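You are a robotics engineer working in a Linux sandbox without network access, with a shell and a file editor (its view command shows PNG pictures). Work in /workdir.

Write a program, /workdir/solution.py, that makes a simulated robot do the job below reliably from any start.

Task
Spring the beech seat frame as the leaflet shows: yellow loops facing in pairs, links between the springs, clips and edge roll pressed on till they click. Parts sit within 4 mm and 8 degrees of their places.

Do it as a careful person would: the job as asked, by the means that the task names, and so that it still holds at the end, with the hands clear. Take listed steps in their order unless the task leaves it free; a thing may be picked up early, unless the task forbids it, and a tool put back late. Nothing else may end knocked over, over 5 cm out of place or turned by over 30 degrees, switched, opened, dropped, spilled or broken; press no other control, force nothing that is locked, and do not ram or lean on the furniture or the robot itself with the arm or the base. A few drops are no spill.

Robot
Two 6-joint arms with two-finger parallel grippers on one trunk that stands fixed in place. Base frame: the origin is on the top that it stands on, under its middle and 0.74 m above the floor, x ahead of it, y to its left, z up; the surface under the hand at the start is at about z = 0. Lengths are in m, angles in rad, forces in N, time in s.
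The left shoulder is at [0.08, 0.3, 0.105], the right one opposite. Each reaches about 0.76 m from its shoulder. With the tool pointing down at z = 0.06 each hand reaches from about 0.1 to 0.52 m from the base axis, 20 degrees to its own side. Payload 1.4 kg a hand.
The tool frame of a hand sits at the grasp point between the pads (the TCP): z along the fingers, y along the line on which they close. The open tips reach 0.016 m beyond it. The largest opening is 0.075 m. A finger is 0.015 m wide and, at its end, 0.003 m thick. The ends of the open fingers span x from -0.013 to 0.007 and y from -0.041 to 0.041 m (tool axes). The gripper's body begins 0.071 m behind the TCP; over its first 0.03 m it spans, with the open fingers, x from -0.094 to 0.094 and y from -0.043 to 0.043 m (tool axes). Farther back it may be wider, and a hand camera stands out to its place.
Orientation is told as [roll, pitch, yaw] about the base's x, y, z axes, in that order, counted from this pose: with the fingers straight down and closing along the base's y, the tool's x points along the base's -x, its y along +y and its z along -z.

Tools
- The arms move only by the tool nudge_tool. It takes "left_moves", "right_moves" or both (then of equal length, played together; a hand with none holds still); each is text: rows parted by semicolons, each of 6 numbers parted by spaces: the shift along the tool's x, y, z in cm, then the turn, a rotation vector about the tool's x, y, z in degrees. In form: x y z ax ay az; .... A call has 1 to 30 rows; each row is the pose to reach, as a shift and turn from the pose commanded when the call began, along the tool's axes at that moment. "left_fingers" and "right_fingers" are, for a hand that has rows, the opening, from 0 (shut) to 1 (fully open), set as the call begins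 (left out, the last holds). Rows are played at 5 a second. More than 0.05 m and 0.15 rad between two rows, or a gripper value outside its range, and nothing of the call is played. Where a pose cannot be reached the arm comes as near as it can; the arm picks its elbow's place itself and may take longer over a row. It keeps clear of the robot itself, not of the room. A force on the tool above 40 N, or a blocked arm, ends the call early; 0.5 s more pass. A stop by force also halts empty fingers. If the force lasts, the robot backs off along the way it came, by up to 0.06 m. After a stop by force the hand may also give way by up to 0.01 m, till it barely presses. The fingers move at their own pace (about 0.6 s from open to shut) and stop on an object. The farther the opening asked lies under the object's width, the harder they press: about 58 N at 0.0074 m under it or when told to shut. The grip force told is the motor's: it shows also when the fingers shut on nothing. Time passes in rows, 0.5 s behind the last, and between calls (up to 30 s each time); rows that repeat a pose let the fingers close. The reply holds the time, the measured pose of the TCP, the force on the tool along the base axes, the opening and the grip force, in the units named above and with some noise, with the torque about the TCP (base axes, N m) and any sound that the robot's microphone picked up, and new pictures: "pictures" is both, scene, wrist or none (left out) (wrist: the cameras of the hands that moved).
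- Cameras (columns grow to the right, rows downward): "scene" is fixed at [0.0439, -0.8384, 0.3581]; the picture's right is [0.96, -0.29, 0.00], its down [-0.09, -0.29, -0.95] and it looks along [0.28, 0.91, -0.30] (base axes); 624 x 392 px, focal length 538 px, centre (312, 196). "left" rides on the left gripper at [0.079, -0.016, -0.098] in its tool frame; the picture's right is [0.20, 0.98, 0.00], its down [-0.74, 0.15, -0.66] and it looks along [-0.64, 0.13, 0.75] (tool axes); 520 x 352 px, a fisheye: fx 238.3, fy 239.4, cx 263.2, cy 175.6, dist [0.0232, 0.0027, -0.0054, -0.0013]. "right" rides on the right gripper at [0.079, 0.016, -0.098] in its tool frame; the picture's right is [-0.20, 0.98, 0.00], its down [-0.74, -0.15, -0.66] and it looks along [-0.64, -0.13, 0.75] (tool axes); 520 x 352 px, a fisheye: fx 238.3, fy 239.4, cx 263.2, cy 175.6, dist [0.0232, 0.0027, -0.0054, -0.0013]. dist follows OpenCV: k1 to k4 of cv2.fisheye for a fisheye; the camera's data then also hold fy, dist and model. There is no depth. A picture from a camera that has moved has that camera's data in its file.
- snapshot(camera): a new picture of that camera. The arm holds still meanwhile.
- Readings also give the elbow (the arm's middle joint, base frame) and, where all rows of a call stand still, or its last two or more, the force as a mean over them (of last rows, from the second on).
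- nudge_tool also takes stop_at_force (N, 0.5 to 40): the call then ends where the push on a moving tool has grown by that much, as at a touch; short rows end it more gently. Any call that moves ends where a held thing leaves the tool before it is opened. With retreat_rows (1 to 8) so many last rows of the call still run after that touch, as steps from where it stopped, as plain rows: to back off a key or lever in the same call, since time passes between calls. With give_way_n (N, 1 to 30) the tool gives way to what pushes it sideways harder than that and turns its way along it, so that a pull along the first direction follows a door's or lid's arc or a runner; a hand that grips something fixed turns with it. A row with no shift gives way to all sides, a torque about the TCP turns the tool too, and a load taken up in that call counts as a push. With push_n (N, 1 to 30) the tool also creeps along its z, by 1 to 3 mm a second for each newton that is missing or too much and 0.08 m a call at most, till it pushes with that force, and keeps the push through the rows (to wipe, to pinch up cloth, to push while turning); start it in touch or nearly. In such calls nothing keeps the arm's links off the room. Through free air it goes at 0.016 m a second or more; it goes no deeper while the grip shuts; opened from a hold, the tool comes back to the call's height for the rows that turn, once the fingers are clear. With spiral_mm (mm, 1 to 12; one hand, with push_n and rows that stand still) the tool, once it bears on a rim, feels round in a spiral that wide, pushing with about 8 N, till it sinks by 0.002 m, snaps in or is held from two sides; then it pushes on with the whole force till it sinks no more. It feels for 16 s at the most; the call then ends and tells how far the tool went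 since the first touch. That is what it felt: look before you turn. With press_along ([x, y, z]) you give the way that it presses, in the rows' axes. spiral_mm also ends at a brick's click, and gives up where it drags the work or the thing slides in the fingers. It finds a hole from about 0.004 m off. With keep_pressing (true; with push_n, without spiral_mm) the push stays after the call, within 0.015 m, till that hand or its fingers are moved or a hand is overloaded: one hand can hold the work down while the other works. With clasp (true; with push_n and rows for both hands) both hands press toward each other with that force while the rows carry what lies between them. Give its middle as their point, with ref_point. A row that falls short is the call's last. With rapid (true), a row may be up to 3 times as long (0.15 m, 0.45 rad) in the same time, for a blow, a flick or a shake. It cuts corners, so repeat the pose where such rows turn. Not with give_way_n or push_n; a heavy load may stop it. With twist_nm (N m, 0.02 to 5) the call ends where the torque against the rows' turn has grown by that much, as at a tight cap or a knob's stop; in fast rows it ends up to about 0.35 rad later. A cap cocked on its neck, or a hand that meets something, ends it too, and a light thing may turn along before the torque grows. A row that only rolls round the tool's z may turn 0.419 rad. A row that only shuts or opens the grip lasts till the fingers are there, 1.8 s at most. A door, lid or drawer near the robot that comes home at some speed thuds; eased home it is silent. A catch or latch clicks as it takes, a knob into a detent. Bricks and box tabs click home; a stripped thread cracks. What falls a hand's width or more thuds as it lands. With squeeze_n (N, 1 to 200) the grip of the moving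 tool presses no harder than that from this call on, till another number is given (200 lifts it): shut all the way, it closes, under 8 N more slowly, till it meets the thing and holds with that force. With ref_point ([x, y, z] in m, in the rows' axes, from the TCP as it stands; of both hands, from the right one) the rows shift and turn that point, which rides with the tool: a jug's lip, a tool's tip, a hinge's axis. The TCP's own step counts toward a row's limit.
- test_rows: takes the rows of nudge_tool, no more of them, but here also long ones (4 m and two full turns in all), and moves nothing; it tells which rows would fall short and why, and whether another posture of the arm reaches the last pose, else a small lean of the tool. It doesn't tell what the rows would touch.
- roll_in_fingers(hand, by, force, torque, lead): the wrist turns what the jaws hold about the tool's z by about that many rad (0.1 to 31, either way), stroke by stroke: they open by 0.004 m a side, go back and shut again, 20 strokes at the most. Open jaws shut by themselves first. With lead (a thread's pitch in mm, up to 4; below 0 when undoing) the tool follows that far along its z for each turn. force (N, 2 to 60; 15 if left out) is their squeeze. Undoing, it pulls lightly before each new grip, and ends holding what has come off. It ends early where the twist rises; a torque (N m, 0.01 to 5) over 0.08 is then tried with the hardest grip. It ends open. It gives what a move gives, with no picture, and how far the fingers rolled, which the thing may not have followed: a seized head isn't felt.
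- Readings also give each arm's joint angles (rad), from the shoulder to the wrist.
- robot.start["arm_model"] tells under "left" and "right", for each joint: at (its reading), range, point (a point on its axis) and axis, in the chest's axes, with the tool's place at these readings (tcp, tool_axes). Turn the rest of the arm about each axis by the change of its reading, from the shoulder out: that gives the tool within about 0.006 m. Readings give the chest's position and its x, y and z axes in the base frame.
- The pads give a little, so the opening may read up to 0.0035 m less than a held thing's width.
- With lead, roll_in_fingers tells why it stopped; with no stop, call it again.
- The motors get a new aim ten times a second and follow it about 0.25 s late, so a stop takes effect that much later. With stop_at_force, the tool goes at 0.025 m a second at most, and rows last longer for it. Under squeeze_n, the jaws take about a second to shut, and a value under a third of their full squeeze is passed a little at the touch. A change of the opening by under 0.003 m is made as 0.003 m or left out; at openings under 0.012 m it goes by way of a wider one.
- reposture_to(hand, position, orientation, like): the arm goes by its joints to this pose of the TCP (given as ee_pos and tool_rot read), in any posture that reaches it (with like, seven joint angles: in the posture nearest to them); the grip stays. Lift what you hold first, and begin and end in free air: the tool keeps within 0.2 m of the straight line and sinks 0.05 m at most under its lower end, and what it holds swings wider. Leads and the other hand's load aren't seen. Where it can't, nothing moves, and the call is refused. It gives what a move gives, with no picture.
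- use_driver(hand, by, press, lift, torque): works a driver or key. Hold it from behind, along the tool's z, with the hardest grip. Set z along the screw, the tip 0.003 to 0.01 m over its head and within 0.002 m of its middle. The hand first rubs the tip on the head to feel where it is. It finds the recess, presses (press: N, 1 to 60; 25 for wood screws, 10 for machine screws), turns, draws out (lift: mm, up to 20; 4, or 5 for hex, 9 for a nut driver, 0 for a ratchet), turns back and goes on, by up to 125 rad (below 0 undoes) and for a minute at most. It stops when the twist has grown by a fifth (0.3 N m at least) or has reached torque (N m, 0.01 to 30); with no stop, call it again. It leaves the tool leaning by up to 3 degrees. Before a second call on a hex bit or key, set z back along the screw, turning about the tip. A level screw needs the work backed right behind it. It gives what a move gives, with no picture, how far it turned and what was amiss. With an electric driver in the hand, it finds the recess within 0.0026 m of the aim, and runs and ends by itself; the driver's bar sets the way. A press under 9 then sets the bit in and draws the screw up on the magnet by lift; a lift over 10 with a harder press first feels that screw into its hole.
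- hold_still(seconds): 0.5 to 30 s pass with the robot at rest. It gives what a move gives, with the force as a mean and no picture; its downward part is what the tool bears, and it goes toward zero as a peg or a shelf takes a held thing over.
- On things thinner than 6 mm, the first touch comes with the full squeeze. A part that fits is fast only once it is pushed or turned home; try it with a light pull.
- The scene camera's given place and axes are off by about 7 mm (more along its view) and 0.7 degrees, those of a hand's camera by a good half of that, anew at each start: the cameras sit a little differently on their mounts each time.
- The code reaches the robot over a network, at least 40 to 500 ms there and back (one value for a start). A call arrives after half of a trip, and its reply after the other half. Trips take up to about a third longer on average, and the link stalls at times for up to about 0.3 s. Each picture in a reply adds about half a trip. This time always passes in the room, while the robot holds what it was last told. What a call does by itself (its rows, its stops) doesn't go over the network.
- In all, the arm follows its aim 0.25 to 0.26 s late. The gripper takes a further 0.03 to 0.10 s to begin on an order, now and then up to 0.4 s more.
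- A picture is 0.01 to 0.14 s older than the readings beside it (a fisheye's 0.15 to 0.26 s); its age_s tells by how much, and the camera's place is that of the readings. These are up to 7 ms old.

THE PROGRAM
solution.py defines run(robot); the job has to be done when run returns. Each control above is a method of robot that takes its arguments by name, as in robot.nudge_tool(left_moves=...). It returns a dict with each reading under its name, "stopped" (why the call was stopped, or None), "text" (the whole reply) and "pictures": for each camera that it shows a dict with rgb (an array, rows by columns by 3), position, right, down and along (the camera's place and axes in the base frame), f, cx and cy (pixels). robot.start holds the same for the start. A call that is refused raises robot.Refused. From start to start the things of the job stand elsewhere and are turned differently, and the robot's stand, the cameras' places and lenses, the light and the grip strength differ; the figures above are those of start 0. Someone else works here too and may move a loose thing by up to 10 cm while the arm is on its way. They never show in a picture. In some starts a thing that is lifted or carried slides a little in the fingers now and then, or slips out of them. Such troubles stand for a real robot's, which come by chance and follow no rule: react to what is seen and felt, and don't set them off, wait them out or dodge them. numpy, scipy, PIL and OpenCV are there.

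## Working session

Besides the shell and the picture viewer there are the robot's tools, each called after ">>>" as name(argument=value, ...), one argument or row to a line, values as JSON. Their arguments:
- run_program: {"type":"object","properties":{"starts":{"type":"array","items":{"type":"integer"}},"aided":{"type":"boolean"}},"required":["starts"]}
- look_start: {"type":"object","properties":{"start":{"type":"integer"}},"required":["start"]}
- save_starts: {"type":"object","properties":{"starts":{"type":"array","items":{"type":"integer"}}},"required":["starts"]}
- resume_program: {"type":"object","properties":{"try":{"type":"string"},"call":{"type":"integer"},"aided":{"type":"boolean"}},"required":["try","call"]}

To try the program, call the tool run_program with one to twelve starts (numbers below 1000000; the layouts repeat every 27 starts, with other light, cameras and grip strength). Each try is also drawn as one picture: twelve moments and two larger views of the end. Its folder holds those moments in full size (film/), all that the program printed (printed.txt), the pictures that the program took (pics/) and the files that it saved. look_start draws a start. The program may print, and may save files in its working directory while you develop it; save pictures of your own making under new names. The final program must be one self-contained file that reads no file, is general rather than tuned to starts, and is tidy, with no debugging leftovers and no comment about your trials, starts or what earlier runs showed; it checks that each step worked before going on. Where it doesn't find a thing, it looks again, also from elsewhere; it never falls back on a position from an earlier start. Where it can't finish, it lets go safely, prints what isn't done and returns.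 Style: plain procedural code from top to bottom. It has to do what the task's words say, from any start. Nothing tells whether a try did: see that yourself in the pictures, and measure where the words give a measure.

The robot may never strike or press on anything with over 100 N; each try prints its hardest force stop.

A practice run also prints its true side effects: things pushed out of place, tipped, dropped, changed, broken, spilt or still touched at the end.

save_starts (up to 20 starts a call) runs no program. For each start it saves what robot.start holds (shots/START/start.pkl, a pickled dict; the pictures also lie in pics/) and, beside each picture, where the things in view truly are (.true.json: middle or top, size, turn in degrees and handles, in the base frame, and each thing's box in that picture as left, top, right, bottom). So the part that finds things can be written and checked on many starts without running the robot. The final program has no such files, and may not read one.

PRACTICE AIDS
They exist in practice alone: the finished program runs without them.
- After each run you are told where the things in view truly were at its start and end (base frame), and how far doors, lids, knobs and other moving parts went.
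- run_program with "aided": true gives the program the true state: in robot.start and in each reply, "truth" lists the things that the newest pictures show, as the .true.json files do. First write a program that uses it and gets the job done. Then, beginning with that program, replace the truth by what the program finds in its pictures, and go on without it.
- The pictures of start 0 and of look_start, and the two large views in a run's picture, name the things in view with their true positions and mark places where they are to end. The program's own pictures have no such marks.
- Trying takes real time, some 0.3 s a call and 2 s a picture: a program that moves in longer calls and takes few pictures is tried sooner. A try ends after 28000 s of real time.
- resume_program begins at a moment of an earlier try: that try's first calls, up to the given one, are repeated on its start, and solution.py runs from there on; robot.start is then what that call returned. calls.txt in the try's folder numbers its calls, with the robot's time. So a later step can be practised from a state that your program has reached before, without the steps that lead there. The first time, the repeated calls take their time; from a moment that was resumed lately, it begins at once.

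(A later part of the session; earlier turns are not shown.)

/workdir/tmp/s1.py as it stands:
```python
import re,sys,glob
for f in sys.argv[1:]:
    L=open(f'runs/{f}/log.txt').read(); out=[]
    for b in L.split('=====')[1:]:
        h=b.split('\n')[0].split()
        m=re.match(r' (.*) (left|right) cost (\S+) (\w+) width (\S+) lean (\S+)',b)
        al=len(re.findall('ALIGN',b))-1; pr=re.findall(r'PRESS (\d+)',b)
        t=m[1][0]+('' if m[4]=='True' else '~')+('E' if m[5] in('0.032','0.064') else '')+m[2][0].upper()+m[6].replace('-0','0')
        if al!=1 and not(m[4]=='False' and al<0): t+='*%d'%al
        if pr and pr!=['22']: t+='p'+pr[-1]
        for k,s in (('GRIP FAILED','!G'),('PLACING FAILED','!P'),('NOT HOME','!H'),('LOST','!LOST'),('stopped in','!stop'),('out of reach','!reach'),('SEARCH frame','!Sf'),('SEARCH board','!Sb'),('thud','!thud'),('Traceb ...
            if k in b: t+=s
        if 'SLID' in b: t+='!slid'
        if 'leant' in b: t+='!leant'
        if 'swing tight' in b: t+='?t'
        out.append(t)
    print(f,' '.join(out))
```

>>> run_program(
  starts=[215,226,227,228,229,230,231,232,233,234,235,236],
)

```text
start 215: the program ran to its end; ended at 952 s after 377 calls; force stops 0; side effects: none; picture: runs/056_start215/film.png
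truly, at the start (base frame, m): beech seat frame middle [0.309, 0.076, 0.022], turned -84.0 degrees; zigzag spring middle [0.199, 0.403, 0.01], turned -5.0 degrees; zigzag spring middle [0.284, 0.4, 0.01], turned 4.0 degrees; zigzag spring middle [0.356, 0.434, 0.01], turned 2.0 degrees; zigzag spring middle [0.439, 0.406, 0.01], turned 7.0 degrees; spring link middle [0.343, -0.262, 0.01], turned -84.0 degrees; spring link middle [0.367, -0.363, 0.01], turned -59.0 degrees; spring link middle [0.437, -0.249, 0.01], turned -78.0 degrees; spring link middle [0.497, -0.303, 0.01], turned -85.0 degrees; spring clip middle [0.182, -0.316, 0.019], turned -69.0 degrees; spring clip middle [0.198, -0.359, 0.019], turned -69.0 degrees; spring clip middle [0.215, -0.402, 0.019], turned -69.0 degrees; spring clip middle [0.252, -0.286, 0.019], turned -50.0 degrees; spring clip middle [0.251, -0.338, 0.019], turned -69.0 degrees; spring clip middle [0.267, -0.381, 0.019], turned -69.0 degrees; edge roll middle [0.414, -0.155, 0.013], turned 7.0 degrees
truly, at the end (base frame, m): beech seat frame middle [0.309, 0.076, 0.022], turned -84.0 degrees; zigzag spring middle [0.322, 0.044, 0.038], turned -84.0 degrees; zigzag spring middle [0.315, 0.106, 0.038], turned 95.0 degrees; zigzag spring middle [0.309, 0.168, 0.038], turned -84.0 degrees; zigzag spring middle [0.328, -0.016, 0.038], turned 96.0 degrees; spring link middle [0.313, 0.136, 0.048], turned -85.0 degrees; spring link middle [0.325, 0.014, 0.048], turned 96.0 degrees; spring link middle [0.295, 0.073, 0.048], turned 95.0 degrees; spring link middle [0.343, 0.077, 0.048], turned 95.0 degrees; spring clip middle [0.206, 0.096, 0.031], turned 96.0 degrees; spring clip middle [0.212, 0.035, 0.031], turned 96.0 degrees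; spring clip middle [0.2, 0.158, 0.031], turned 96.0 degrees; spring clip middle [0.219, -0.027, 0.031], turned -84.0 degrees; spring clip middle [0.419, 0.18, 0.031], turned -85.0 degrees; spring clip middle [0.432, 0.057, 0.031], turned -84.0 degrees; spring clip middle [0.425, 0.119, 0.031], turned -84.0 degrees

start 226: the program ran to its end; ended at 1043 s after 388 calls; force stops 0; side effects: none; picture: runs/056_start226/film.png
truly, at the start (base frame, m): beech seat frame middle [0.384, 0.225, 0.022], turned -85.0 degrees; zigzag spring middle [0.146, 0.545, 0.01], turned 29.0 degrees; zigzag spring middle [0.301, 0.598, 0.01], turned -2.0 degrees; zigzag spring middle [0.395, 0.576, 0.01], turned 11.0 degrees; zigzag spring middle [0.545, 0.567, 0.01], turned 163.0 degrees; spring link middle [0.416, -0.053, 0.01], turned -107.0 degrees; spring link middle [0.444, -0.195, 0.01], turned -68.0 degrees; spring link middle [0.526, -0.047, 0.01], turned -112.0 degrees; spring link middle [0.606, -0.175, 0.01], turned -65.0 degrees; spring clip middle [0.258, -0.094, 0.019], turned -80.0 degrees; spring clip middle [0.266, -0.14, 0.019], turned -80.0 degrees; spring clip middle [0.274, -0.185, 0.019], turned -80.0 degrees; spring clip middle [0.281, -0.23, 0.019], turned -80.0 degrees; spring clip middle [0.313, -0.085, 0.019], turned -80.0 degrees; spring clip middle [0.321, -0.13, 0.019], turned -80.0 degrees; spring clip middle [0.329, -0.176, 0.019], turned -80.0 degrees
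truly, at the end (base frame, m): beech seat frame middle [0.384, 0.225, 0.022], turned -85.0 degrees; zigzag spring middle [0.387, 0.318, 0.038], turned -85.0 degrees; zigzag spring middle [0.396, 0.195, 0.038], turned -85.0 degrees; zigzag spring middle [0.392, 0.256, 0.038], turned 95.0 degrees; zigzag spring middle [0.402, 0.134, 0.038], turned 96.0 degrees; spring link middle [0.389, 0.287, 0.048], turned -85.0 degrees; spring link middle [0.419, 0.228, 0.048], turned 95.0 degrees; spring link middle [0.4, 0.164, 0.048], turned -85.0 degrees; spring link middle [0.37, 0.225, 0.048], turned -85.0 degrees; spring clip middle [0.496, 0.329, 0.031], turned -85.0 degrees; spring clip middle [0.282, 0.248, 0.031], turned -85.0 degrees; spring clip middle [0.507, 0.205, 0.031], turned -85.0 degrees; spring clip middle [0.287, 0.186, 0.031], turned -85.0 degrees; spring clip middle [0.501, 0.267, 0.031], turned -85.0 degrees; spring clip middle [0.276, 0.309, 0.031], turned 95.0 degrees; spring clip middle [0.512, 0.143, 0.031], turned -85.0 degrees

start 227: the program ran to its end; ended at 895 s after 367 calls; force stops 0; side effects: none; picture: runs/056_start227/film.png
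truly, at the start (base frame, m): beech seat frame middle [0.32, 0.029, 0.022], turned 82.0 degrees; zigzag spring middle [0.259, 0.396, 0.01], turned -6.0 degrees; zigzag spring middle [0.332, 0.361, 0.01], turned 0.0 degrees; zigzag spring middle [0.405, 0.337, 0.01], turned 4.0 degrees; zigzag spring middle [0.5, 0.362, 0.01], turned 4.0 degrees; spring link middle [0.352, -0.304, 0.01], turned -113.0 degrees; spring link middle [0.559, -0.319, 0.01], turned -77.0 degrees; spring link middle [0.55, -0.175, 0.01], turned -99.0 degrees; spring link middle [0.468, -0.337, 0.01], turned -124.0 degrees; spring clip middle [0.205, -0.294, 0.019], turned -95.0 degrees; spring clip middle [0.201, -0.34, 0.019], turned -95.0 degrees; spring clip middle [0.198, -0.386, 0.019], turned -95.0 degrees; spring clip middle [0.194, -0.431, 0.019], turned -95.0 degrees; spring clip middle [0.261, -0.298, 0.019], turned -95.0 degrees; spring clip middle [0.257, -0.344, 0.019], turned -95.0 degrees; spring clip middle [0.254, -0.39, 0.019], turned -95.0 degrees
truly, at the end (base frame, m): beech seat frame middle [0.32, 0.029, 0.022], turned 82.0 degrees; zigzag spring middle [0.315, 0.06, 0.038], turned 83.0 degrees; zigzag spring middle [0.323, 0.121, 0.038], turned -98.0 degrees; zigzag spring middle [0.298, -0.062, 0.038], turned 82.0 degrees; zigzag spring middle [0.307, -0.001, 0.038], turned -97.0 degrees; spring link middle [0.32, 0.09, 0.048], turned -99.0 degrees; spring link middle [0.334, 0.027, 0.048], turned -98.0 degrees; spring link middle [0.286, 0.032, 0.048], turned -98.0 degrees; spring link middle [0.302, -0.031, 0.048], turned -97.0 degrees; spring clip middle [0.213, 0.137, 0.031], turned -98.0 degrees; spring clip middle [0.424, 0.046, 0.031], turned 81.0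 degrees; spring clip middle [0.205, 0.075, 0.031], turned 82.0 degrees; spring clip middle [0.432, 0.108, 0.031], turned 82.0 degrees; spring clip middle [0.415, -0.015, 0.031], turned -98.0 degrees; spring clip middle [0.407, -0.077, 0.031], turned -98.0 degrees; spring clip middle [0.197, 0.014, 0.031], turned 82.0 degrees

start 228: the program ran to its end; ended at 1050 s after 379 calls; force stops 0; side effects: none; picture: runs/056_start228/film.png
truly, at the start (base frame, m): beech seat frame middle [0.317, 0.186, 0.022], turned -80.0 degrees; zigzag spring middle [0.217, 0.534, 0.01], turned 11.0 degrees; zigzag spring middle [0.319, 0.554, 0.01], turned 9.0 degrees; zigzag spring middle [0.419, 0.509, 0.01], turned -1.0 degrees; zigzag spring middle [0.574, 0.513, 0.01], turned 37.0 degrees; spring link middle [0.533, -0.107, 0.01], turned -81.0 degrees; spring link middle [0.387, -0.237, 0.01], turned -117.0 degrees; spring link middle [0.397, -0.146, 0.01], turned -63.0 degrees; spring link middle [0.514, -0.229, 0.01], turned -118.0 degrees; spring clip middle [0.248, -0.104, 0.019], turned -118.0 degrees; spring clip middle [0.226, -0.145, 0.019], turned -118.0 degrees; spring clip middle [0.204, -0.185, 0.019], turned -118.0 degrees; spring clip middle [0.183, -0.226, 0.019], turned -118.0 degrees; spring clip middle [0.297, -0.13, 0.019], turned -118.0 degrees; spring clip middle [0.275, -0.171, 0.019], turned -118.0 degrees; spring clip middle [0.254, -0.212, 0.019], turned -118.0 degrees
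truly, at the end (base frame, m): beech seat frame middle [0.317, 0.186, 0.022], turned -80.0 degrees; zigzag spring middle [0.309, 0.278, 0.038], turned -80.0 degrees; zigzag spring middle [0.332, 0.156, 0.038], turned -80.0 degrees; zigzag spring middle [0.321, 0.216, 0.038], turned 101.0 degrees; zigzag spring middle [0.343, 0.096, 0.038], turned 100.0 degrees; spring link middle [0.303, 0.182, 0.048], turned -80.0 degrees; spring link middle [0.339, 0.125, 0.048], turned -79.0 degrees; spring link middle [0.315, 0.247, 0.048], turned -80.0 degrees; spring link middle [0.351, 0.191, 0.048], turned -80.0 degrees; spring clip middle [0.201, 0.26, 0.031], turned -80.0 degrees; spring clip middle [0.44, 0.177, 0.031], turned -80.0 degrees; spring clip middle [0.429, 0.238, 0.031], turned -80.0 degrees; spring clip middle [0.223, 0.138, 0.031], turned 100.0 degrees; spring clip middle [0.451, 0.116, 0.031], turned -80.0 degrees; spring clip middle [0.418, 0.299, 0.031], turned -80.0 degrees; spring clip middle [0.212, 0.199, 0.031], turned -80.0 degrees

start 229: the program ran to its end; ended at 1701 s after 553 calls; force stops 0; side effects: none; picture: runs/056_start229/film.png
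truly, at the start (base frame, m): beech seat frame middle [0.39, 0.144, 0.022], turned -87.0 degrees; zigzag spring middle [0.243, 0.443, 0.01], turned -11.0 degrees; zigzag spring middle [0.347, 0.491, 0.01], turned 5.0 degrees; zigzag spring middle [0.425, 0.509, 0.01], turned 1.0 degrees; zigzag spring middle [0.51, 0.475, 0.01], turned -5.0 degrees; spring link middle [0.413, -0.193, 0.01], turned -86.0 degrees; spring link middle [0.551, -0.275, 0.01], turned -107.0 degrees; spring link middle [0.591, -0.144, 0.01], turned -117.0 degrees; spring link middle [0.459, -0.329, 0.01], turned 88.0 degrees; spring clip middle [0.3, -0.201, 0.019], turned -97.0 degrees; spring clip middle [0.294, -0.246, 0.019], turned -97.0 degrees; spring clip middle [0.289, -0.292, 0.019], turned -97.0 degrees; spring clip middle [0.283, -0.338, 0.019], turned -97.0 degrees; spring clip middle [0.356, -0.207, 0.019], turned -97.0 degrees; spring clip middle [0.35, -0.253, 0.019], turned -97.0 degrees; spring clip middle [0.345, -0.299, 0.019], turned -97.0 degrees
truly, at the end (base frame, m): beech seat frame middle [0.39, 0.144, 0.022], turned -87.0 degrees; zigzag spring middle [0.394, 0.238, 0.038], turned -86.0 degrees; zigzag spring middle [0.401, 0.112, 0.038], turned -86.0 degrees; zigzag spring middle [0.399, 0.176, 0.038], turned 93.0 degrees; zigzag spring middle [0.405, 0.052, 0.038], turned 94.0 degrees; spring link middle [0.413, -0.193, 0.01], turned -86.0 degrees; spring link middle [0.396, 0.207, 0.048], turned 93.0 degrees; spring link middle [0.587, -0.141, 0.009], turned -118.0 degrees; spring link middle [0.403, 0.081, 0.048], turned -87.0 degrees; spring clip middle [0.512, 0.12, 0.031], turned -86.0 degrees; spring clip middle [0.508, 0.182, 0.031], turned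 -86.0 degrees; spring clip middle [0.292, 0.107, 0.031], turned -87.0 degrees; spring clip middle [0.504, 0.244, 0.031], turned -86.0 degrees; spring clip middle [0.284, 0.231, 0.031], turned -86.0 degrees; spring clip middle [0.288, 0.169, 0.031], turned -87.0 degrees; spring clip middle [0.296, 0.045, 0.031], turned -86.0 degrees
Not done: the link at x = 0.000, y = -0.025 on the frame.
Not done: the link at x = 0.000, y = 0.025 on the frame.
Not done: the edge roll at x = 0.000, y = -0.146 on the frame.

start 230: the program ran to its end; ended at 1116 s after 390 calls; force stops 0; side effects: none; picture: runs/056_start230/film.png
truly, at the start (base frame, m): beech seat frame middle [0.395, 0.076, 0.022], turned -97.0 degrees; zigzag spring middle [0.165, 0.319, 0.01], turned -4.0 degrees; zigzag spring middle [0.274, 0.443, 0.01], turned -14.0 degrees; zigzag spring middle [0.408, 0.411, 0.01], turned 5.0 degrees; zigzag spring middle [0.508, 0.434, 0.01], turned -1.0 degrees; spring link middle [0.41, -0.24, 0.01], turned 18.0 degrees; spring link middle [0.529, -0.362, 0.01], turned -94.0 degrees; spring link middle [0.529, -0.234, 0.01], turned -72.0 degrees; spring link middle [0.629, -0.317, 0.01], turned -103.0 degrees; spring clip middle [0.267, -0.256, 0.019], turned -88.0 degrees; spring clip middle [0.269, -0.302, 0.019], turned -88.0 degrees; spring clip middle [0.27, -0.348, 0.019], turned -88.0 degrees; spring clip middle [0.272, -0.394, 0.019], turned -88.0 degrees; spring clip middle [0.323, -0.254, 0.019], turned -88.0 degrees; spring clip middle [0.325, -0.3, 0.019], turned -88.0 degrees; spring clip middle [0.326, -0.346, 0.019], turned -88.0 degrees
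truly, at the end (base frame, m): beech seat frame middle [0.395, 0.076, 0.022], turned -97.0 degrees; zigzag spring middle [0.394, -0.018, 0.038], turned 83.0 degrees; zigzag spring middle [0.402, 0.045, 0.038], turned -96.0 degrees; zigzag spring middle [0.415, 0.166, 0.038], turned -97.0 degrees; zigzag spring middle [0.409, 0.104, 0.038], turned 83.0 degrees; spring link middle [0.413, 0.135, 0.048], turned 84.0 degrees; spring link middle [0.38, 0.076, 0.048], turned 83.0 degrees; spring link middle [0.399, 0.013, 0.048], turned 83.0 degrees; spring link middle [0.43, 0.071, 0.048], turned -97.0 degrees; spring clip middle [0.306, 0.18, 0.031], turned -97.0 degrees; spring clip middle [0.291, 0.057, 0.031], turned -97.0 degrees; spring clip middle [0.525, 0.154, 0.031], turned -97.0 degrees; spring clip middle [0.518, 0.092, 0.031], turned -97.0 degrees; spring clip middle [0.51, 0.031, 0.031], turned -97.0 degrees; spring clip middle [0.299, 0.118, 0.031], turned 83.0 degrees; spring clip middle [0.284, -0.005, 0.031], turned -97.0 degrees

start 231: the program ran to its end; ended at 1136 s after 416 calls; force stops 0; side effects: none; picture: runs/056_start231/film.png
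truly, at the start (base frame, m): beech seat frame middle [0.304, 0.156, 0.022], turned 5.0 degrees; zigzag spring middle [0.163, 0.454, 0.01], turned 6.0 degrees; zigzag spring middle [0.288, 0.489, 0.01], turned -6.0 degrees; zigzag spring middle [0.394, 0.46, 0.01], turned -6.0 degrees; zigzag spring middle [0.515, 0.47, 0.01], turned -27.0 degrees; spring link middle [0.428, -0.199, 0.01], turned -34.0 degrees; spring link middle [0.414, -0.287, 0.01], turned -129.0 degrees; spring link middle [0.506, -0.079, 0.01], turned -91.0 degrees; spring link middle [0.498, -0.188, 0.01], turned -75.0 degrees; spring clip middle [0.275, -0.186, 0.019], turned -110.0 degrees; spring clip middle [0.26, -0.229, 0.019], turned -110.0 degrees; spring clip middle [0.244, -0.272, 0.019], turned -110.0 degrees; spring clip middle [0.228, -0.315, 0.019], turned -110.0 degrees; spring clip middle [0.328, -0.205, 0.019], turned -110.0 degrees; spring clip middle [0.312, -0.248, 0.019], turned -110.0 degrees; spring clip middle [0.297, -0.291, 0.019], turned -110.0 degrees
truly, at the end (base frame, m): beech seat frame middle [0.304, 0.156, 0.022], turned 5.0 degrees; zigzag spring middle [0.274, 0.164, 0.038], turned -175.0 degrees; zigzag spring middle [0.333, 0.168, 0.038], turned 5.0 degrees; zigzag spring middle [0.212, 0.158, 0.038], turned 5.0 degrees; zigzag spring middle [0.396, 0.175, 0.038], turned -175.0 degrees; spring link middle [0.305, 0.141, 0.048], turned 5.0 degrees; spring link middle [0.244, 0.162, 0.048], turned 5.0 degrees; spring link middle [0.303, 0.191, 0.048], turned -175.0 degrees; spring link middle [0.364, 0.171, 0.048], turned 6.0 degrees; spring clip middle [0.324, 0.279, 0.031], turned -175.0 degrees; spring clip middle [0.386, 0.284, 0.031], turned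 -175.0 degrees; spring clip middle [0.405, 0.064, 0.031], turned -175.0 degrees; spring clip middle [0.201, 0.268, 0.031], turned -175.0 degrees; spring clip middle [0.262, 0.273, 0.031], turned -175.0 degrees; spring clip middle [0.344, 0.059, 0.031], turned 5.0 degrees; spring clip middle [0.282, 0.053, 0.031], turned 5.0 degrees

start 232: the program ran to its end; ended at 1115 s after 446 calls; force stops 0; side effects: none; picture: runs/056_start232/film.png
truly, at the start (base frame, m): beech seat frame middle [0.423, 0.12, 0.022], turned -93.0 degrees; zigzag spring middle [0.207, 0.461, 0.01], turned -28.0 degrees; zigzag spring middle [0.355, 0.5, 0.01], turned 0.0 degrees; zigzag spring middle [0.433, 0.479, 0.01], turned -1.0 degrees; zigzag spring middle [0.526, 0.447, 0.01], turned 1.0 degrees; spring link middle [0.527, -0.196, 0.01], turned -89.0 degrees; spring link middle [0.543, -0.284, 0.01], turned -109.0 degrees; spring link middle [0.431, -0.237, 0.01], turned -82.0 degrees; spring link middle [0.598, -0.202, 0.01], turned -109.0 degrees; spring clip middle [0.273, -0.22, 0.019], turned -80.0 degrees; spring clip middle [0.281, -0.265, 0.019], turned -80.0 degrees; spring clip middle [0.288, -0.311, 0.019], turned -80.0 degrees; spring clip middle [0.296, -0.356, 0.019], turned -80.0 degrees; spring clip middle [0.328, -0.21, 0.019], turned -80.0 degrees; spring clip middle [0.336, -0.256, 0.019], turned -80.0 degrees; spring clip middle [0.344, -0.301, 0.019], turned -80.0 degrees
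truly, at the end (base frame, m): beech seat frame middle [0.423, 0.12, 0.022], turned -93.0 degrees; zigzag spring middle [0.437, 0.212, 0.038], turned -93.0 degrees; zigzag spring middle [0.433, 0.149, 0.038], turned 87.0 degrees; zigzag spring middle [0.43, 0.089, 0.038], turned -93.0 degrees; zigzag spring middle [0.428, 0.028, 0.038], turned 87.0 degrees; spring link middle [0.456, 0.118, 0.048], turned -93.0 degrees; spring link middle [0.435, 0.181, 0.048], turned 86.0 degrees; spring link middle [0.429, 0.059, 0.048], turned -93.0 degrees; spring link middle [0.408, 0.121, 0.048], turned -93.0 degrees; spring clip middle [0.327, 0.218, 0.031], turned -93.0 degrees; spring clip middle [0.544, 0.146, 0.031], turned -93.0 degrees; spring clip middle [0.324, 0.156, 0.031], turned 87.0 degrees; spring clip middle [0.318, 0.032, 0.031], turned -93.0 degrees; spring clip middle [0.541, 0.084, 0.031], turned -93.0 degrees; spring clip middle [0.538, 0.022, 0.031], turned -93.0 degrees; spring clip middle [0.321, 0.094, 0.031], turned -93.0 degrees

start 233: the program ran to its end; ended at 1041 s after 403 calls; force stops 0; side effects: none; picture: runs/056_start233/film.png
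truly, at the start (base frame, m): beech seat frame middle [0.335, 0.223, 0.022], turned -170.0 degrees; zigzag spring middle [0.246, 0.531, 0.01], turned -15.0 degrees; zigzag spring middle [0.355, 0.576, 0.01], turned 1.0 degrees; zigzag spring middle [0.419, 0.565, 0.01], turned 0.0 degrees; zigzag spring middle [0.493, 0.561, 0.01], turned -1.0 degrees; spring link middle [0.392, -0.07, 0.01], turned 107.0 degrees; spring link middle [0.409, -0.203, 0.01], turned -99.0 degrees; spring link middle [0.549, -0.106, 0.01], turned -65.0 degrees; spring link middle [0.481, -0.198, 0.01], turned -90.0 degrees; spring clip middle [0.127, -0.068, 0.019], turned -65.0 degrees; spring clip middle [0.147, -0.11, 0.019], turned -65.0 degrees; spring clip middle [0.167, -0.151, 0.019], turned -65.0 degrees; spring clip middle [0.186, -0.193, 0.019], turned -65.0 degrees; spring clip middle [0.178, -0.044, 0.019], turned -65.0 degrees; spring clip middle [0.198, -0.086, 0.019], turned -65.0 degrees; spring clip middle [0.217, -0.127, 0.019], turned -65.0 degrees
truly, at the end (base frame, m): beech seat frame middle [0.335, 0.223, 0.022], turned -170.0 degrees; zigzag spring middle [0.306, 0.208, 0.038], turned -170.0 degrees; zigzag spring middle [0.244, 0.196, 0.038], turned 10.0 degrees; zigzag spring middle [0.365, 0.217, 0.038], turned 10.0 degrees; zigzag spring middle [0.428, 0.229, 0.038], turned -170.0 degrees; spring link middle [0.397, 0.223, 0.048], turned -169.0 degrees; spring link middle [0.275, 0.203, 0.048], turned 10.0 degrees; spring link middle [0.34, 0.188, 0.048], turned 10.0 degrees; spring link middle [0.331, 0.237, 0.048], turned -171.0 degrees; spring clip middle [0.226, 0.306, 0.031], turned -170.0 degrees; spring clip middle [0.409, 0.338, 0.031],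 turned 10.0 degrees; spring clip middle [0.447, 0.12, 0.031], turned 10.0 degrees; spring clip middle [0.386, 0.11, 0.031], turned 10.0 degrees; spring clip middle [0.348, 0.327, 0.031], turned 10.0 degrees; spring clip middle [0.287, 0.316, 0.031], turned 10.0 degrees; spring clip middle [0.325, 0.099, 0.031], turned 10.0 degrees

start 234: the program ran to its end; ended at 942 s after 369 calls; force stops 0; side effects: none; picture: runs/056_start234/film.png
truly, at the start (base frame, m): beech seat frame middle [0.336, 0.138, 0.022], turned -91.0 degrees; zigzag spring middle [0.269, 0.482, 0.01], turned -4.0 degrees; zigzag spring middle [0.349, 0.482, 0.01], turned 0.0 degrees; zigzag spring middle [0.433, 0.451, 0.01], turned 0.0 degrees; zigzag spring middle [0.507, 0.444, 0.01], turned -5.0 degrees; spring link middle [0.409, -0.17, 0.01], turned -76.0 degrees; spring link middle [0.567, -0.238, 0.01], turned -82.0 degrees; spring link middle [0.535, -0.105, 0.01], turned 72.0 degrees; spring link middle [0.437, -0.337, 0.01], turned -80.0 degrees; spring clip middle [0.193, -0.172, 0.019], turned -66.0 degrees; spring clip middle [0.212, -0.214, 0.019], turned -66.0 degrees; spring clip middle [0.231, -0.256, 0.019], turned -66.0 degrees; spring clip middle [0.25, -0.298, 0.019], turned -66.0 degrees; spring clip middle [0.245, -0.149, 0.019], turned -66.0 degrees; spring clip middle [0.263, -0.191, 0.019], turned -66.0 degrees; spring clip middle [0.282, -0.233, 0.019], turned -66.0 degrees
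truly, at the end (base frame, m): beech seat frame middle [0.336, 0.138, 0.022], turned -91.0 degrees; zigzag spring middle [0.346, 0.23, 0.038], turned -91.0 degrees; zigzag spring middle [0.344, 0.109, 0.038], turned -91.0 degrees; zigzag spring middle [0.345, 0.168, 0.038], turned 89.0 degrees; zigzag spring middle [0.345, 0.046, 0.038], turned 89.0 degrees; spring link middle [0.345, 0.199, 0.048], turned -91.0 degrees; spring link middle [0.322, 0.138, 0.048], turned -91.0 degrees; spring link middle [0.369, 0.137, 0.048], turned 89.0 degrees; spring link middle [0.344, 0.077, 0.048], turned 90.0 degrees; spring clip middle [0.457, 0.229, 0.031], turned -91.0 degrees; spring clip middle [0.456, 0.105, 0.031], turned -91.0 degrees; spring clip middle [0.236, 0.17, 0.031], turned 89.0 degrees; spring clip middle [0.235, 0.108, 0.031], turned 89.0 degrees; spring clip middle [0.237, 0.232, 0.031], turned -91.0 degrees; spring clip middle [0.456, 0.167, 0.031], turned -91.0 degrees; spring clip middle [0.455, 0.043, 0.031], turned -91.0 degrees

start 235: the program ran to its end; ended at 1114 s after 389 calls; force stops 0; side effects: none; picture: runs/056_start235/film.png
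truly, at the start (base frame, m): beech seat frame middle [0.397, 0.236, 0.022], turned -92.0 degrees; zigzag spring middle [0.188, 0.496, 0.01], turned 3.0 degrees; zigzag spring middle [0.329, 0.547, 0.01], turned -175.0 degrees; zigzag spring middle [0.403, 0.575, 0.01], turned -1.0 degrees; zigzag spring middle [0.516, 0.563, 0.01], turned -1.0 degrees; spring link middle [0.377, -0.111, 0.01], turned -95.0 degrees; spring link middle [0.446, -0.175, 0.01], turned -92.0 degrees; spring link middle [0.553, -0.106, 0.01], turned -79.0 degrees; spring link middle [0.421, -0.257, 0.01], turned 150.0 degrees; spring clip middle [0.217, -0.101, 0.019], turned -83.0 degrees; spring clip middle [0.222, -0.147, 0.019], turned -83.0 degrees; spring clip middle [0.228, -0.192, 0.019], turned -83.0 degrees; spring clip middle [0.233, -0.238, 0.019], turned -83.0 degrees; spring clip middle [0.273, -0.094, 0.019], turned -83.0 degrees; spring clip middle [0.278, -0.14, 0.019], turned -83.0 degrees; spring clip middle [0.284, -0.186, 0.019], turned -83.0 degrees
truly, at the end (base frame, m): beech seat frame middle [0.397, 0.236, 0.022], turned -92.0 degrees; zigzag spring middle [0.411, 0.329, 0.038], turned -92.0 degrees; zigzag spring middle [0.405, 0.205, 0.038], turned -93.0 degrees; zigzag spring middle [0.404, 0.143, 0.038], turned 88.0 degrees; zigzag spring middle [0.409, 0.266, 0.038], turned 87.0 degrees; spring link middle [0.41, 0.297, 0.048], turned 88.0 degrees; spring link middle [0.404, 0.174, 0.048], turned -93.0 degrees; spring link middle [0.433, 0.234, 0.048], turned 88.0 degrees; spring link middle [0.383, 0.237, 0.048], turned 88.0 degrees; spring clip middle [0.518, 0.263, 0.031], turned -92.0 degrees; spring clip middle [0.516, 0.201, 0.031], turned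 -92.0 degrees; spring clip middle [0.298, 0.27, 0.031], turned -92.0 degrees; spring clip middle [0.514, 0.139, 0.031], turned -92.0 degrees; spring clip middle [0.521, 0.325, 0.031], turned -92.0 degrees; spring clip middle [0.296, 0.208, 0.031], turned 88.0 degrees; spring clip middle [0.3, 0.332, 0.031], turned 88.0 degrees

start 236: the program ran to its end; ended at 1092 s after 419 calls; force stops 1, the hardest at 40 N; side effects: none; picture: runs/056_start236/film.png
truly, at the start (base frame, m): beech seat frame middle [0.331, 0.212, 0.022], turned -173.0 degrees; zigzag spring middle [0.101, 0.529, 0.01], turned 7.0 degrees; zigzag spring middle [0.248, 0.561, 0.01], turned 27.0 degrees; zigzag spring middle [0.374, 0.6, 0.01], turned 1.0 degrees; zigzag spring middle [0.46, 0.585, 0.01], turned 8.0 degrees; spring link middle [0.353, -0.092, 0.01], turned -98.0 degrees; spring link middle [0.515, -0.133, 0.01], turned 72.0 degrees; spring link middle [0.424, -0.071, 0.01], turned 133.0 degrees; spring link middle [0.44, -0.232, 0.01], turned -112.0 degrees; spring clip middle [0.16, -0.071, 0.019], turned -72.0 degrees; spring clip middle [0.174, -0.115, 0.019], turned -72.0 degrees; spring clip middle [0.188, -0.159, 0.019], turned -72.0 degrees; spring clip middle [0.202, -0.203, 0.019], turned -72.0 degrees; spring clip middle [0.213, -0.054, 0.019], turned -72.0 degrees; spring clip middle [0.227, -0.098, 0.019], turned -72.0 degrees; spring clip middle [0.241, -0.142, 0.019], turned -72.0 degrees
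truly, at the end (base frame, m): beech seat frame middle [0.33, 0.212, 0.022], turned -173.0 degrees; zigzag spring middle [0.301, 0.198, 0.038], turned -173.0 degrees; zigzag spring middle [0.424, 0.213, 0.038], turned -174.0 degrees; zigzag spring middle [0.362, 0.205, 0.038], turned 7.0 degrees; zigzag spring middle [0.241, 0.191, 0.038], turned 7.0 degrees; spring link middle [0.393, 0.21, 0.048], turned 7.0 degrees; spring link middle [0.329, 0.226, 0.048], turned -173.0 degrees; spring link middle [0.271, 0.194, 0.048], turned -174.0 degrees; spring link middle [0.334, 0.177, 0.048], turned 7.0 degrees; spring clip middle [0.375, 0.096, 0.031], turned 7.0 degrees; spring clip middle [0.288, 0.308, 0.031], turned 7.0 degrees; spring clip middle [0.227, 0.301, 0.031], turned -173.0 degrees; spring clip middle [0.437, 0.103, 0.031], turned 7.0 degrees; spring clip middle [0.411, 0.322, 0.031], turned 7.0 degrees; spring clip middle [0.35, 0.315, 0.031], turned 7.0 degrees; spring clip middle [0.314, 0.089, 0.031], turned 7.0 degrees
```

```bash
cd /workdir; python3 tmp/s1.py $(ls runs | grep ^056); grep -n "=====" runs/056_start229/log.txt | cut -c1-150
```

```text
056_start215 sL10 sL5 s~L0 sL5 s~L10 sL15 cR25 cR-35!reach cR-35 cR35 cEL35 cR-15 cR15 cR0 lR25 lR10 lR15 lR10 eR5p29
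056_start226 sL0 sL0 sL35 sL5?t cEL30*2?t cER30*2?t cEL25?t cL-10 cR25?t cEL15?t cL15 cL10?t lR45 lL-5?t l~ER30?t lL5?t l~R5?t lL-5?t eL10p29
056_start227 s~L0 sL15 sL-10 sL10 sL0 cER35 cER25 cER15 cR20 cR10*2 cR-5 cR0 cR0 lR20 lR10 lER20 lR30 eR25*3p29
056_start228 sL0 sL0 s~L25 sL0 sL0 cER25 cEL0?t cR-25*2 cL25?t cL20 cL15 cL15 cR5 lL25*-1!G?t lL30 lR25?t lR35*2 lR40?t eR15*2p29?t
056_start229 sL5 sL0 s~L15 sL10*2 sL5 c~R15 cL15*3 c~R15 cL25 c~R15 cL15 c~R15 cL5 cEL30 cER25 cR20*2 cR15*2 l~R35!G l~R35!G l~R-15 lL10 lR30*-1!G lR30 lR45*-1!G lR45*-1!G l~R0!G l~R10!G lR35*-1!G l~R5!G l~R-20!G l~R-15!G l~R20!G lR35*-1!G l~R0!G l~R-20!G
056_start230 sL15 sL5 s~L-30 sL20 sL10 c~R0 cL20 c~R0 cL20 cR35 cER25 cR25 cR-10*2 cR10 cR0 lR35 lR15 lER30 lR20 eR10p29
056_start231 sL0 sL0 s~L15 sL0 sL-10 c~ER5 cL-5 cL35 c~R5 cL0 cL30 cER20 cR10 cR5*2 cR5 l~R0 lL0 lR-10 lR-25 lR25*2 eR5p29
056_start232 sL10 sL0 s~L15 sL15 sL-5 c~R5 cL15 c~R5 cL25*2 c~R5 cL20 cR35*2 cEL30 cR-15 cR15*2 cR5 l~R15 lL-5 lR25 lR40 lR30*-1!G lR35!H lL10 eR15
056_start233 s~L20 sL10 sL0 sL10 sL5?t cEL20?t cEL15 cR15?t cL-5?t cL0 cR10*2?t cL0?t cL0?t l~R0 lL10?t lL20 l~R-5?t lL10?t lER40?t eL10p29
056_start234 sL0 sL0 s~L15 sL5 sL5 cEL25 cEL25*2 cR25*2 cER20 cEL15 cEL15 cR-10 cR5 lR40 lR20 lER35 lR30 eL5
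056_start235 sL0 sL0 sL20 sL5?t cEL30?t cEL25 cEL20 cL15 cL-5 cR-10?t cL15?t cL15?t lR40*2 lL20?t l~R0?t lL15?t l~ER20?t lL-5?t eL5?t
056_start236 s~L0 sL0 sL0 sL10*-1!G sL15 sL5?t cEL20*2?t cL-10 cR15?t cR10*2 cL0?t cL0*2 cL0 cL0?t lL15*-1!G?t lL25!stop?t lL10 l~R15?t lL5?t l~R0?t lL10?t eL0p29
37:[41] ===== spring left cost 0.2 True width 0.0285 lean 5 at [-0.  0.] [0.344 0.498 0.112] [0.031 0.   ] 
49:[53] ===== spring left cost 0.0 True width 0.0285 lean -0 at [-0.  0.] [ 0.242  0.447 -0.154] [-0.093  0.   ] 
65:[71] ===== spring left cost 3.2 False width 0.0285 lean 15 at [-0.  0.] [ 0.508  0.486 -0.051] [0.093 0.   ] 
70:[82] ===== spring left cost 0.3 True width 0.0285 lean 10 at [ 0. -0.] [0.172 0.541 2.788] [0.093 0.   ] 
85:[99] ===== spring left cost 0.6 True width 0.0285 lean 5 at [-0.  0.] [0.422 0.517 0.04 ] [-0.031  0.   ] 
115:[122] ===== clip right cost 3.3 False width 0.016 lean 15 at [-0.  0.] [ 0.304 -0.333 -0.101] [-0.093   0.1103] 
125:[134] ===== clip left cost 0.4 True width 0.016 lean 15 at [-0.  0.] [0.308 0.05  0.087] [-0.093   0.1103] 
144:[155] ===== clip right cost 3.9 False width 0.016 lean 15 at [-0.  0.] [ 0.375 -0.201 -0.096] [0.093  0.1103] 
156:[170] ===== clip left cost 1.1 True width 0.016 lean 25 at [-0.  0.] [0.308 0.051 0.094] [0.093  0.1103] 
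169:[187] ===== clip right cost 3.3 False width 0.016 lean 15 at [-0.  0.] [ 0.315 -0.24  -0.092] [-0.031   0.1103] 
181:[202] ===== clip left cost 0.4 True width 0.016 lean 15 at [-0.  0.] [0.307 0.052 0.089] [-0.031   0.1103] 
194:[219] ===== clip right cost 2.9 False width 0.016 lean 15 at [-0.  0.] [ 0.37  -0.246 -0.092] [-0.093  -0.1103] 
205:[234] ===== clip left cost 0.0 True width 0.016 lean 5 at [-0.  0.] [0.308 0.051 0.094] [-0.093  -0.1103] 
219:[251] ===== clip left cost 2.6 True width 0.032 lean 30 at [0. 0.] [ 0.319 -0.194 -0.089] [0.031  0.1103] 
232:[268] ===== clip right cost 1.7 True width 0.032 lean 25 at [-0. -0.] [ 0.366 -0.292 -0.09 ] [-0.031  -0.1103] 
247:[286] ===== clip right cost 1.0 True width 0.016 lean 20 at [-0.  0.] [ 0.31  -0.284 -0.091] [ 0.031  -0.1103] 
263:[305] ===== clip right cost 0.4 True width 0.016 lean 15 at [-0.  0.] [ 0.363 -0.335 -0.086] [ 0.093  -0.1103] 
287:[329] ===== link right cost 6.9 False width 0.018 lean 35 at [ 0. -0.] [ 0.607 -0.129 -2.036] [-0.062  0.   ] 
293:[335] ===== link right cost 8.7 False width 0.018 lean 35 at [ 0. -0.] [ 0.612 -0.126 -2.019] [-0.062  0.   ] SKEW
361:[380] ===== link right cost 4.7 False width 0.018 lean -15 at [-0.  0.] [ 0.573 -0.26  -1.849] [-0.062  0.   ] 
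366:[392] ===== link left cost 0.2 True width 0.018 lean 10 at [ 0. -0.] [ 0.184 -0.145  2.297] [-0.062  0.   ] 
383:[410] ===== link right cost 1.8 True width 0.018 lean 30 at [ 0. -0.] [ 0.432 -0.183 -1.464] [0.062 0.   ] 
389:[418] ===== link right cost 2.3 True width 0.018 lean 30 at [-0.  0.] [ 0.481 -0.317 -1.569] [0.062 0.   ] 
408:[440] ===== link right cost 4.9 True width 0.018 lean 45 at [ 0. -0.] [ 0.601 -0.128 -2.051] [0.     0.0245] 
440:[493] ===== link right cost 4.9 True width 0.018 lean 45 at [-0.  0.] [ 0.603 -0.125  1.111] [0.     0.0245] 
447:[505] ===== link right cost 2.7 False width 0.018 lean -0 at [-0.  0.] [ 0.433 -0.183 -1.459] [ 0.     -0.0245] 
453:[510] ===== link right cost 3.1 False width 0.018 lean 10 at [ 0. -0.] [ 0.432 -0.183 -1.461] [ 0.     -0.0245] 
459:[515] ===== link right cost 3.3 True width 0.018 lean 35 at [ 0. -0.] [ 0.433 -0.183 -1.466] [ 0.     -0.0245] 
465:[519] ===== link right cost 3.8 False width 0.018 lean 5 at [ 0. -0.] [ 0.433 -0.184 -1.466] [ 0.     -0.0245] 
472:[523] ===== link right cost 3.8 False width 0.018 lean -20 at [-0.  0.] [ 0.433 -0.182 -1.457] [ 0.     -0.0245] 
478:[528] ===== link right cost 4.1 False width 0.018 lean -15 at [ 0. -0.] [ 0.432 -0.183 -1.46 ] [ 0.     -0.0245] 
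484:[533] ===== link right cost 4.0 False width 0.018 lean 20 at [-0.  0.] [ 0.432 -0.183 -1.462] [ 0.     -0.0245] 
490:[538] ===== link right cost 4.3 True width 0.018 lean 35 at [ 0. -0.] [ 0.432 -0.184 -1.466] [ 0.     -0.0245] 
496:[543] ===== link right cost 4.3 False width 0.018 lean -0 at [-0.  0.] [ 0.433 -0.184 -1.466] [ 0.     -0.0245] 
502:[548] ===== link right cost 4.6 False width 0.018 lean -20 at [-0.  0.] [ 0.433 -0.183 -1.463] [ 0.     -0.0245] 
```

View /workdir/runs/056_start229/film.png

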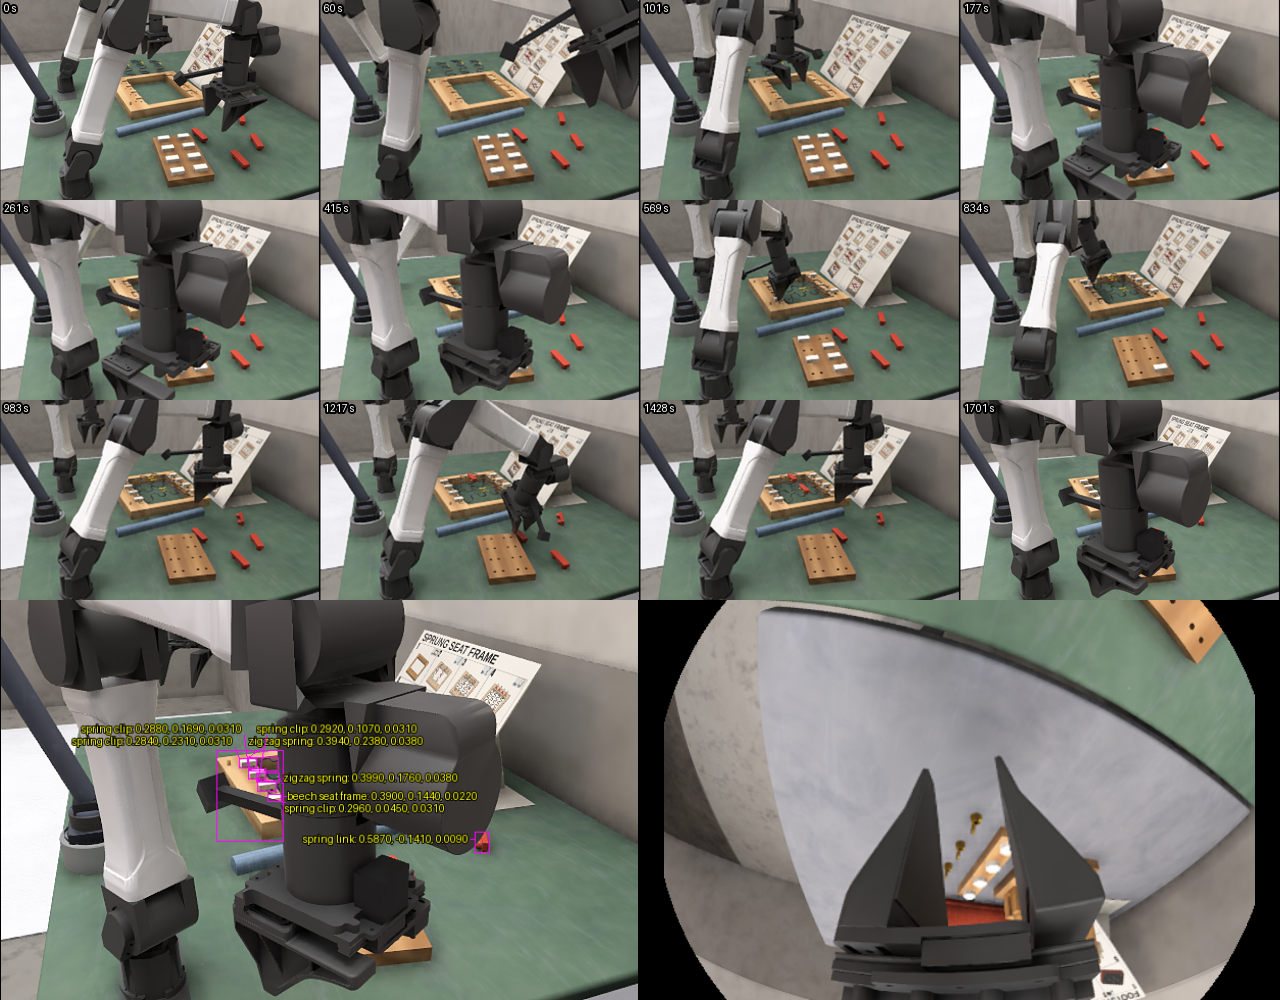

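```bash
cd /workdir; sed -n '287,300p;355,365p;383,392p;408,470p' runs/056_start229/log.txt | cut -c1-190
```

```text
[329] ===== link right cost 6.9 False width 0.018 lean 35 at [ 0. -0.] [ 0.607 -0.129 -2.036] [-0.062  0.   ] 
[331] track link 0.98 84 6
[331] tumbled? -0.43
[333] GRIP link right off [ 0.2  1.6  1.9 -2.5  5.2 -1.5] width 0.0088
[334] BLOCKED [ 0.6  1.9  1.9 -2.5  5.2 -1.5]
[335] GRIP FAILED
[335] ===== link right cost 8.7 False width 0.018 lean 35 at [ 0. -0.] [ 0.612 -0.126 -2.019] [-0.062  0.   ] SKEW
[337] track link 0.51 45 5
[337] GRIP FAILED
[340]   sure link [ 0.482 -0.314 -1.551] 3 0.71 1.0
[340]   sure link [ 0.572 -0.258  1.313] 2 0.69 1.0
[342]   sure link [ 0.572 -0.26  -1.852] 2 0.98 0.98
[342]   sure link [ 0.433 -0.181  1.683] 1 0.87 0.97
[342]   sure link [ 0.482 -0.317  1.58 ] 3 0.66 1.0
[378]   sure link [ 0.433 -0.182 -1.455] 0 0.86 0.96
[378]   sure link [ 0.482 -0.317  1.566] 4 0.66 0.98
[380]   sure link [ 0.481 -0.317  1.573] 1 0.96 0.98
[380]   sure link [ 0.432 -0.183 -1.464] 1 0.84 0.97
[380]   found link [ 0.601 -0.128 -2.051] 0.58
[380]   sure link [ 0.601 -0.128 -2.051] 0 0.58 0.78
[380] ===== link right cost 4.7 False width 0.018 lean -15 at [-0.  0.] [ 0.573 -0.26  -1.849] [-0.062  0.   ] 
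[383] track link 0.95 86 2
[383] tumbled? -0.06
[385] GRIP link right off [-0.3  0.5  0.9 -1.3  0.8  0.2] width 0.017
[389] held (0.98, 56, [2.2, -0.3, -0.6, -0.2, 4.5, -3.2])
[410] ===== link right cost 1.8 True width 0.018 lean 30 at [ 0. -0.] [ 0.432 -0.183 -1.464] [0.062 0.   ] 
[413] swing 3
[416] track link 0.93 84 0
[416] tumbled? -0.50
[417] BLOCKED [  5.    2.1   7.8 -13.9   3.7   5.1]
[418] GRIP FAILED
[418] ===== link right cost 2.3 True width 0.018 lean 30 at [-0.  0.] [ 0.481 -0.317 -1.569] [0.062 0.   ] 
[421] track link 0.98 86 1
[421] tumbled? -0.37
[423] GRIP link right off [-0.4 -0.   0.4  0.4 -3.1  1.8] width 0.0168
[440] ===== link right cost 4.9 True width 0.018 lean 45 at [ 0. -0.] [ 0.601 -0.128 -2.051] [0.     0.0245] 
[440] RSS ['245148', '153304']
[444] track link 0.57 50 2
[444] GRIP FAILED
[449]   sure link [ 0.433 -0.183 -1.468] 2 0.85 0.95
[449] SEARCH link [ 0.6007 -0.1275] False
[451]   sure link [ 0.433 -0.183  1.711] 0 0.61 0.71
[453]   sure link [ 0.433 -0.183 -1.463] 0 0.84 0.93
[453]   found link [ 0.604 -0.129  1.11 ] 0.53
[457]   sure link [ 0.433 -0.183  1.682] 0 0.82 0.9
[457] SEARCH link [ 0.6037 -0.1287] False
[461]   sure link [ 0.434 -0.183 -1.463] 0 0.84 0.93
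[461]   found link [ 0.603 -0.129 -2.021] 0.55
[465]   sure link [ 0.433 -0.183 -1.468] 0 0.84 0.93
[465] SEARCH link [ 0.6034 -0.1288] False
[469]   sure link [ 0.433 -0.182 -1.464] 0 0.89 0.99
[469]   found link [ 0.604 -0.128 -2.038] 0.57
[471]   sure link [ 0.433 -0.183 -1.433] 1 0.65 0.75
[473]   sure link [ 0.433 -0.182  1.678] 1 0.85 0.95
[473] SEARCH link [ 0.604  -0.1283] False
[477]   sure link [ 0.433 -0.183  1.682] 0 0.84 0.93
[477]   found link [ 0.604 -0.129 -2.039] 0.6
[480] RSS ['245148', '153304']
[481]   sure link [ 0.433 -0.182  1.682] 0 0.85 0.95
[481] SEARCH link [ 0.6039 -0.129 ] False
[485]   sure link [ 0.433 -0.183  1.676] 1 0.82 0.91
[485]   found link [ 0.604 -0.129 -2.04 ] 0.58
[489]   sure link [ 0.433 -0.183  1.679] 0 0.81 0.89
[489] SEARCH link [ 0.6036 -0.1293] False
[491]   found link [ 0.592 -0.122  1.649] 0.3
[493]   sure link [ 0.433 -0.183  1.682] 0 0.73 0.84
[493]   sure link [ 0.603 -0.125 -2.03 ] 12 0.68 0.78
[493] ===== link right cost 4.9 True width 0.018 lean 45 at [-0.  0.] [ 0.603 -0.125  1.111] [0.     0.0245] 
[496] track link 0.6 53 5
[496] tumbled? 0.50
[496] GRIP FAILED
[496] SEARCH link [ 0.6034 -0.1251] True
[505] FALLEN link 0.99 1.0 [ 0.5963 -0.1228  0.0089] [0. 1. 0.] 1.11 0.92 [ 0.6007 -0.1229  0.0012] [0.   0.55 0.83]
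[505] UPRIGHT link right cost 101.4  [0. 0.] 105 1 [0. 1. 0.]
[505] ===== link right cost 2.7 False width 0.018 lean -0 at [-0.  0.] [ 0.433 -0.183 -1.459] [ 0.     -0.0245] 
[508] track link 0.91 89 1
[508] tumbled? -0.14
[509] BLOCKED [ 0.   0.8 10.   6.8 -2.6  4. ]
[510] GRIP FAILED
[510] UPRIGHT link right cost 101.2  [0. 0.] 105 0 [0. 1. 0.]
[510] ===== link right cost 3.1 False width 0.018 lean 10 at [ 0. -0.] [ 0.432 -0.183 -1.461] [ 0.     -0.0245] 
[513] track link 0.95 88 1
[513] tumbled? -0.11
[514] BLOCKED [ 1.5 -1.2 10.2 -7.  -0.  -3.3]
[515] GRIP FAILED
[515] UPRIGHT link left cost 101.3  [0. 0.] 105 0 [0. 1. 0.]
[515] ===== link right cost 3.3 True width 0.018 lean 35 at [ 0. -0.] [ 0.433 -0.183 -1.466] [ 0.     -0.0245] 
[517] track link 0.97 84 1
[517] tumbled? -0.57
[518] BLOCKED [ 6.  -0.4  7.1 -8.  10.1  2.1]
[519] GRIP FAILED
[519] UPRIGHT link left cost 101.2  [0. 0.] 105 0 [0. 1. 0.]
[519] ===== link right cost 3.8 False width 0.018 lean 5 at [ 0. -0.] [ 0.433 -0.184 -1.466] [ 0.     -0.0245] 
[520] RSS ['246128', '153996']
[521] track link 0.93 87 1
[521] tumbled? -0.05
[522] BLOCKED [  0.8   0.2  10.1 -13.7  -1.5  -4.1]
[523] GRIP FAILED
```

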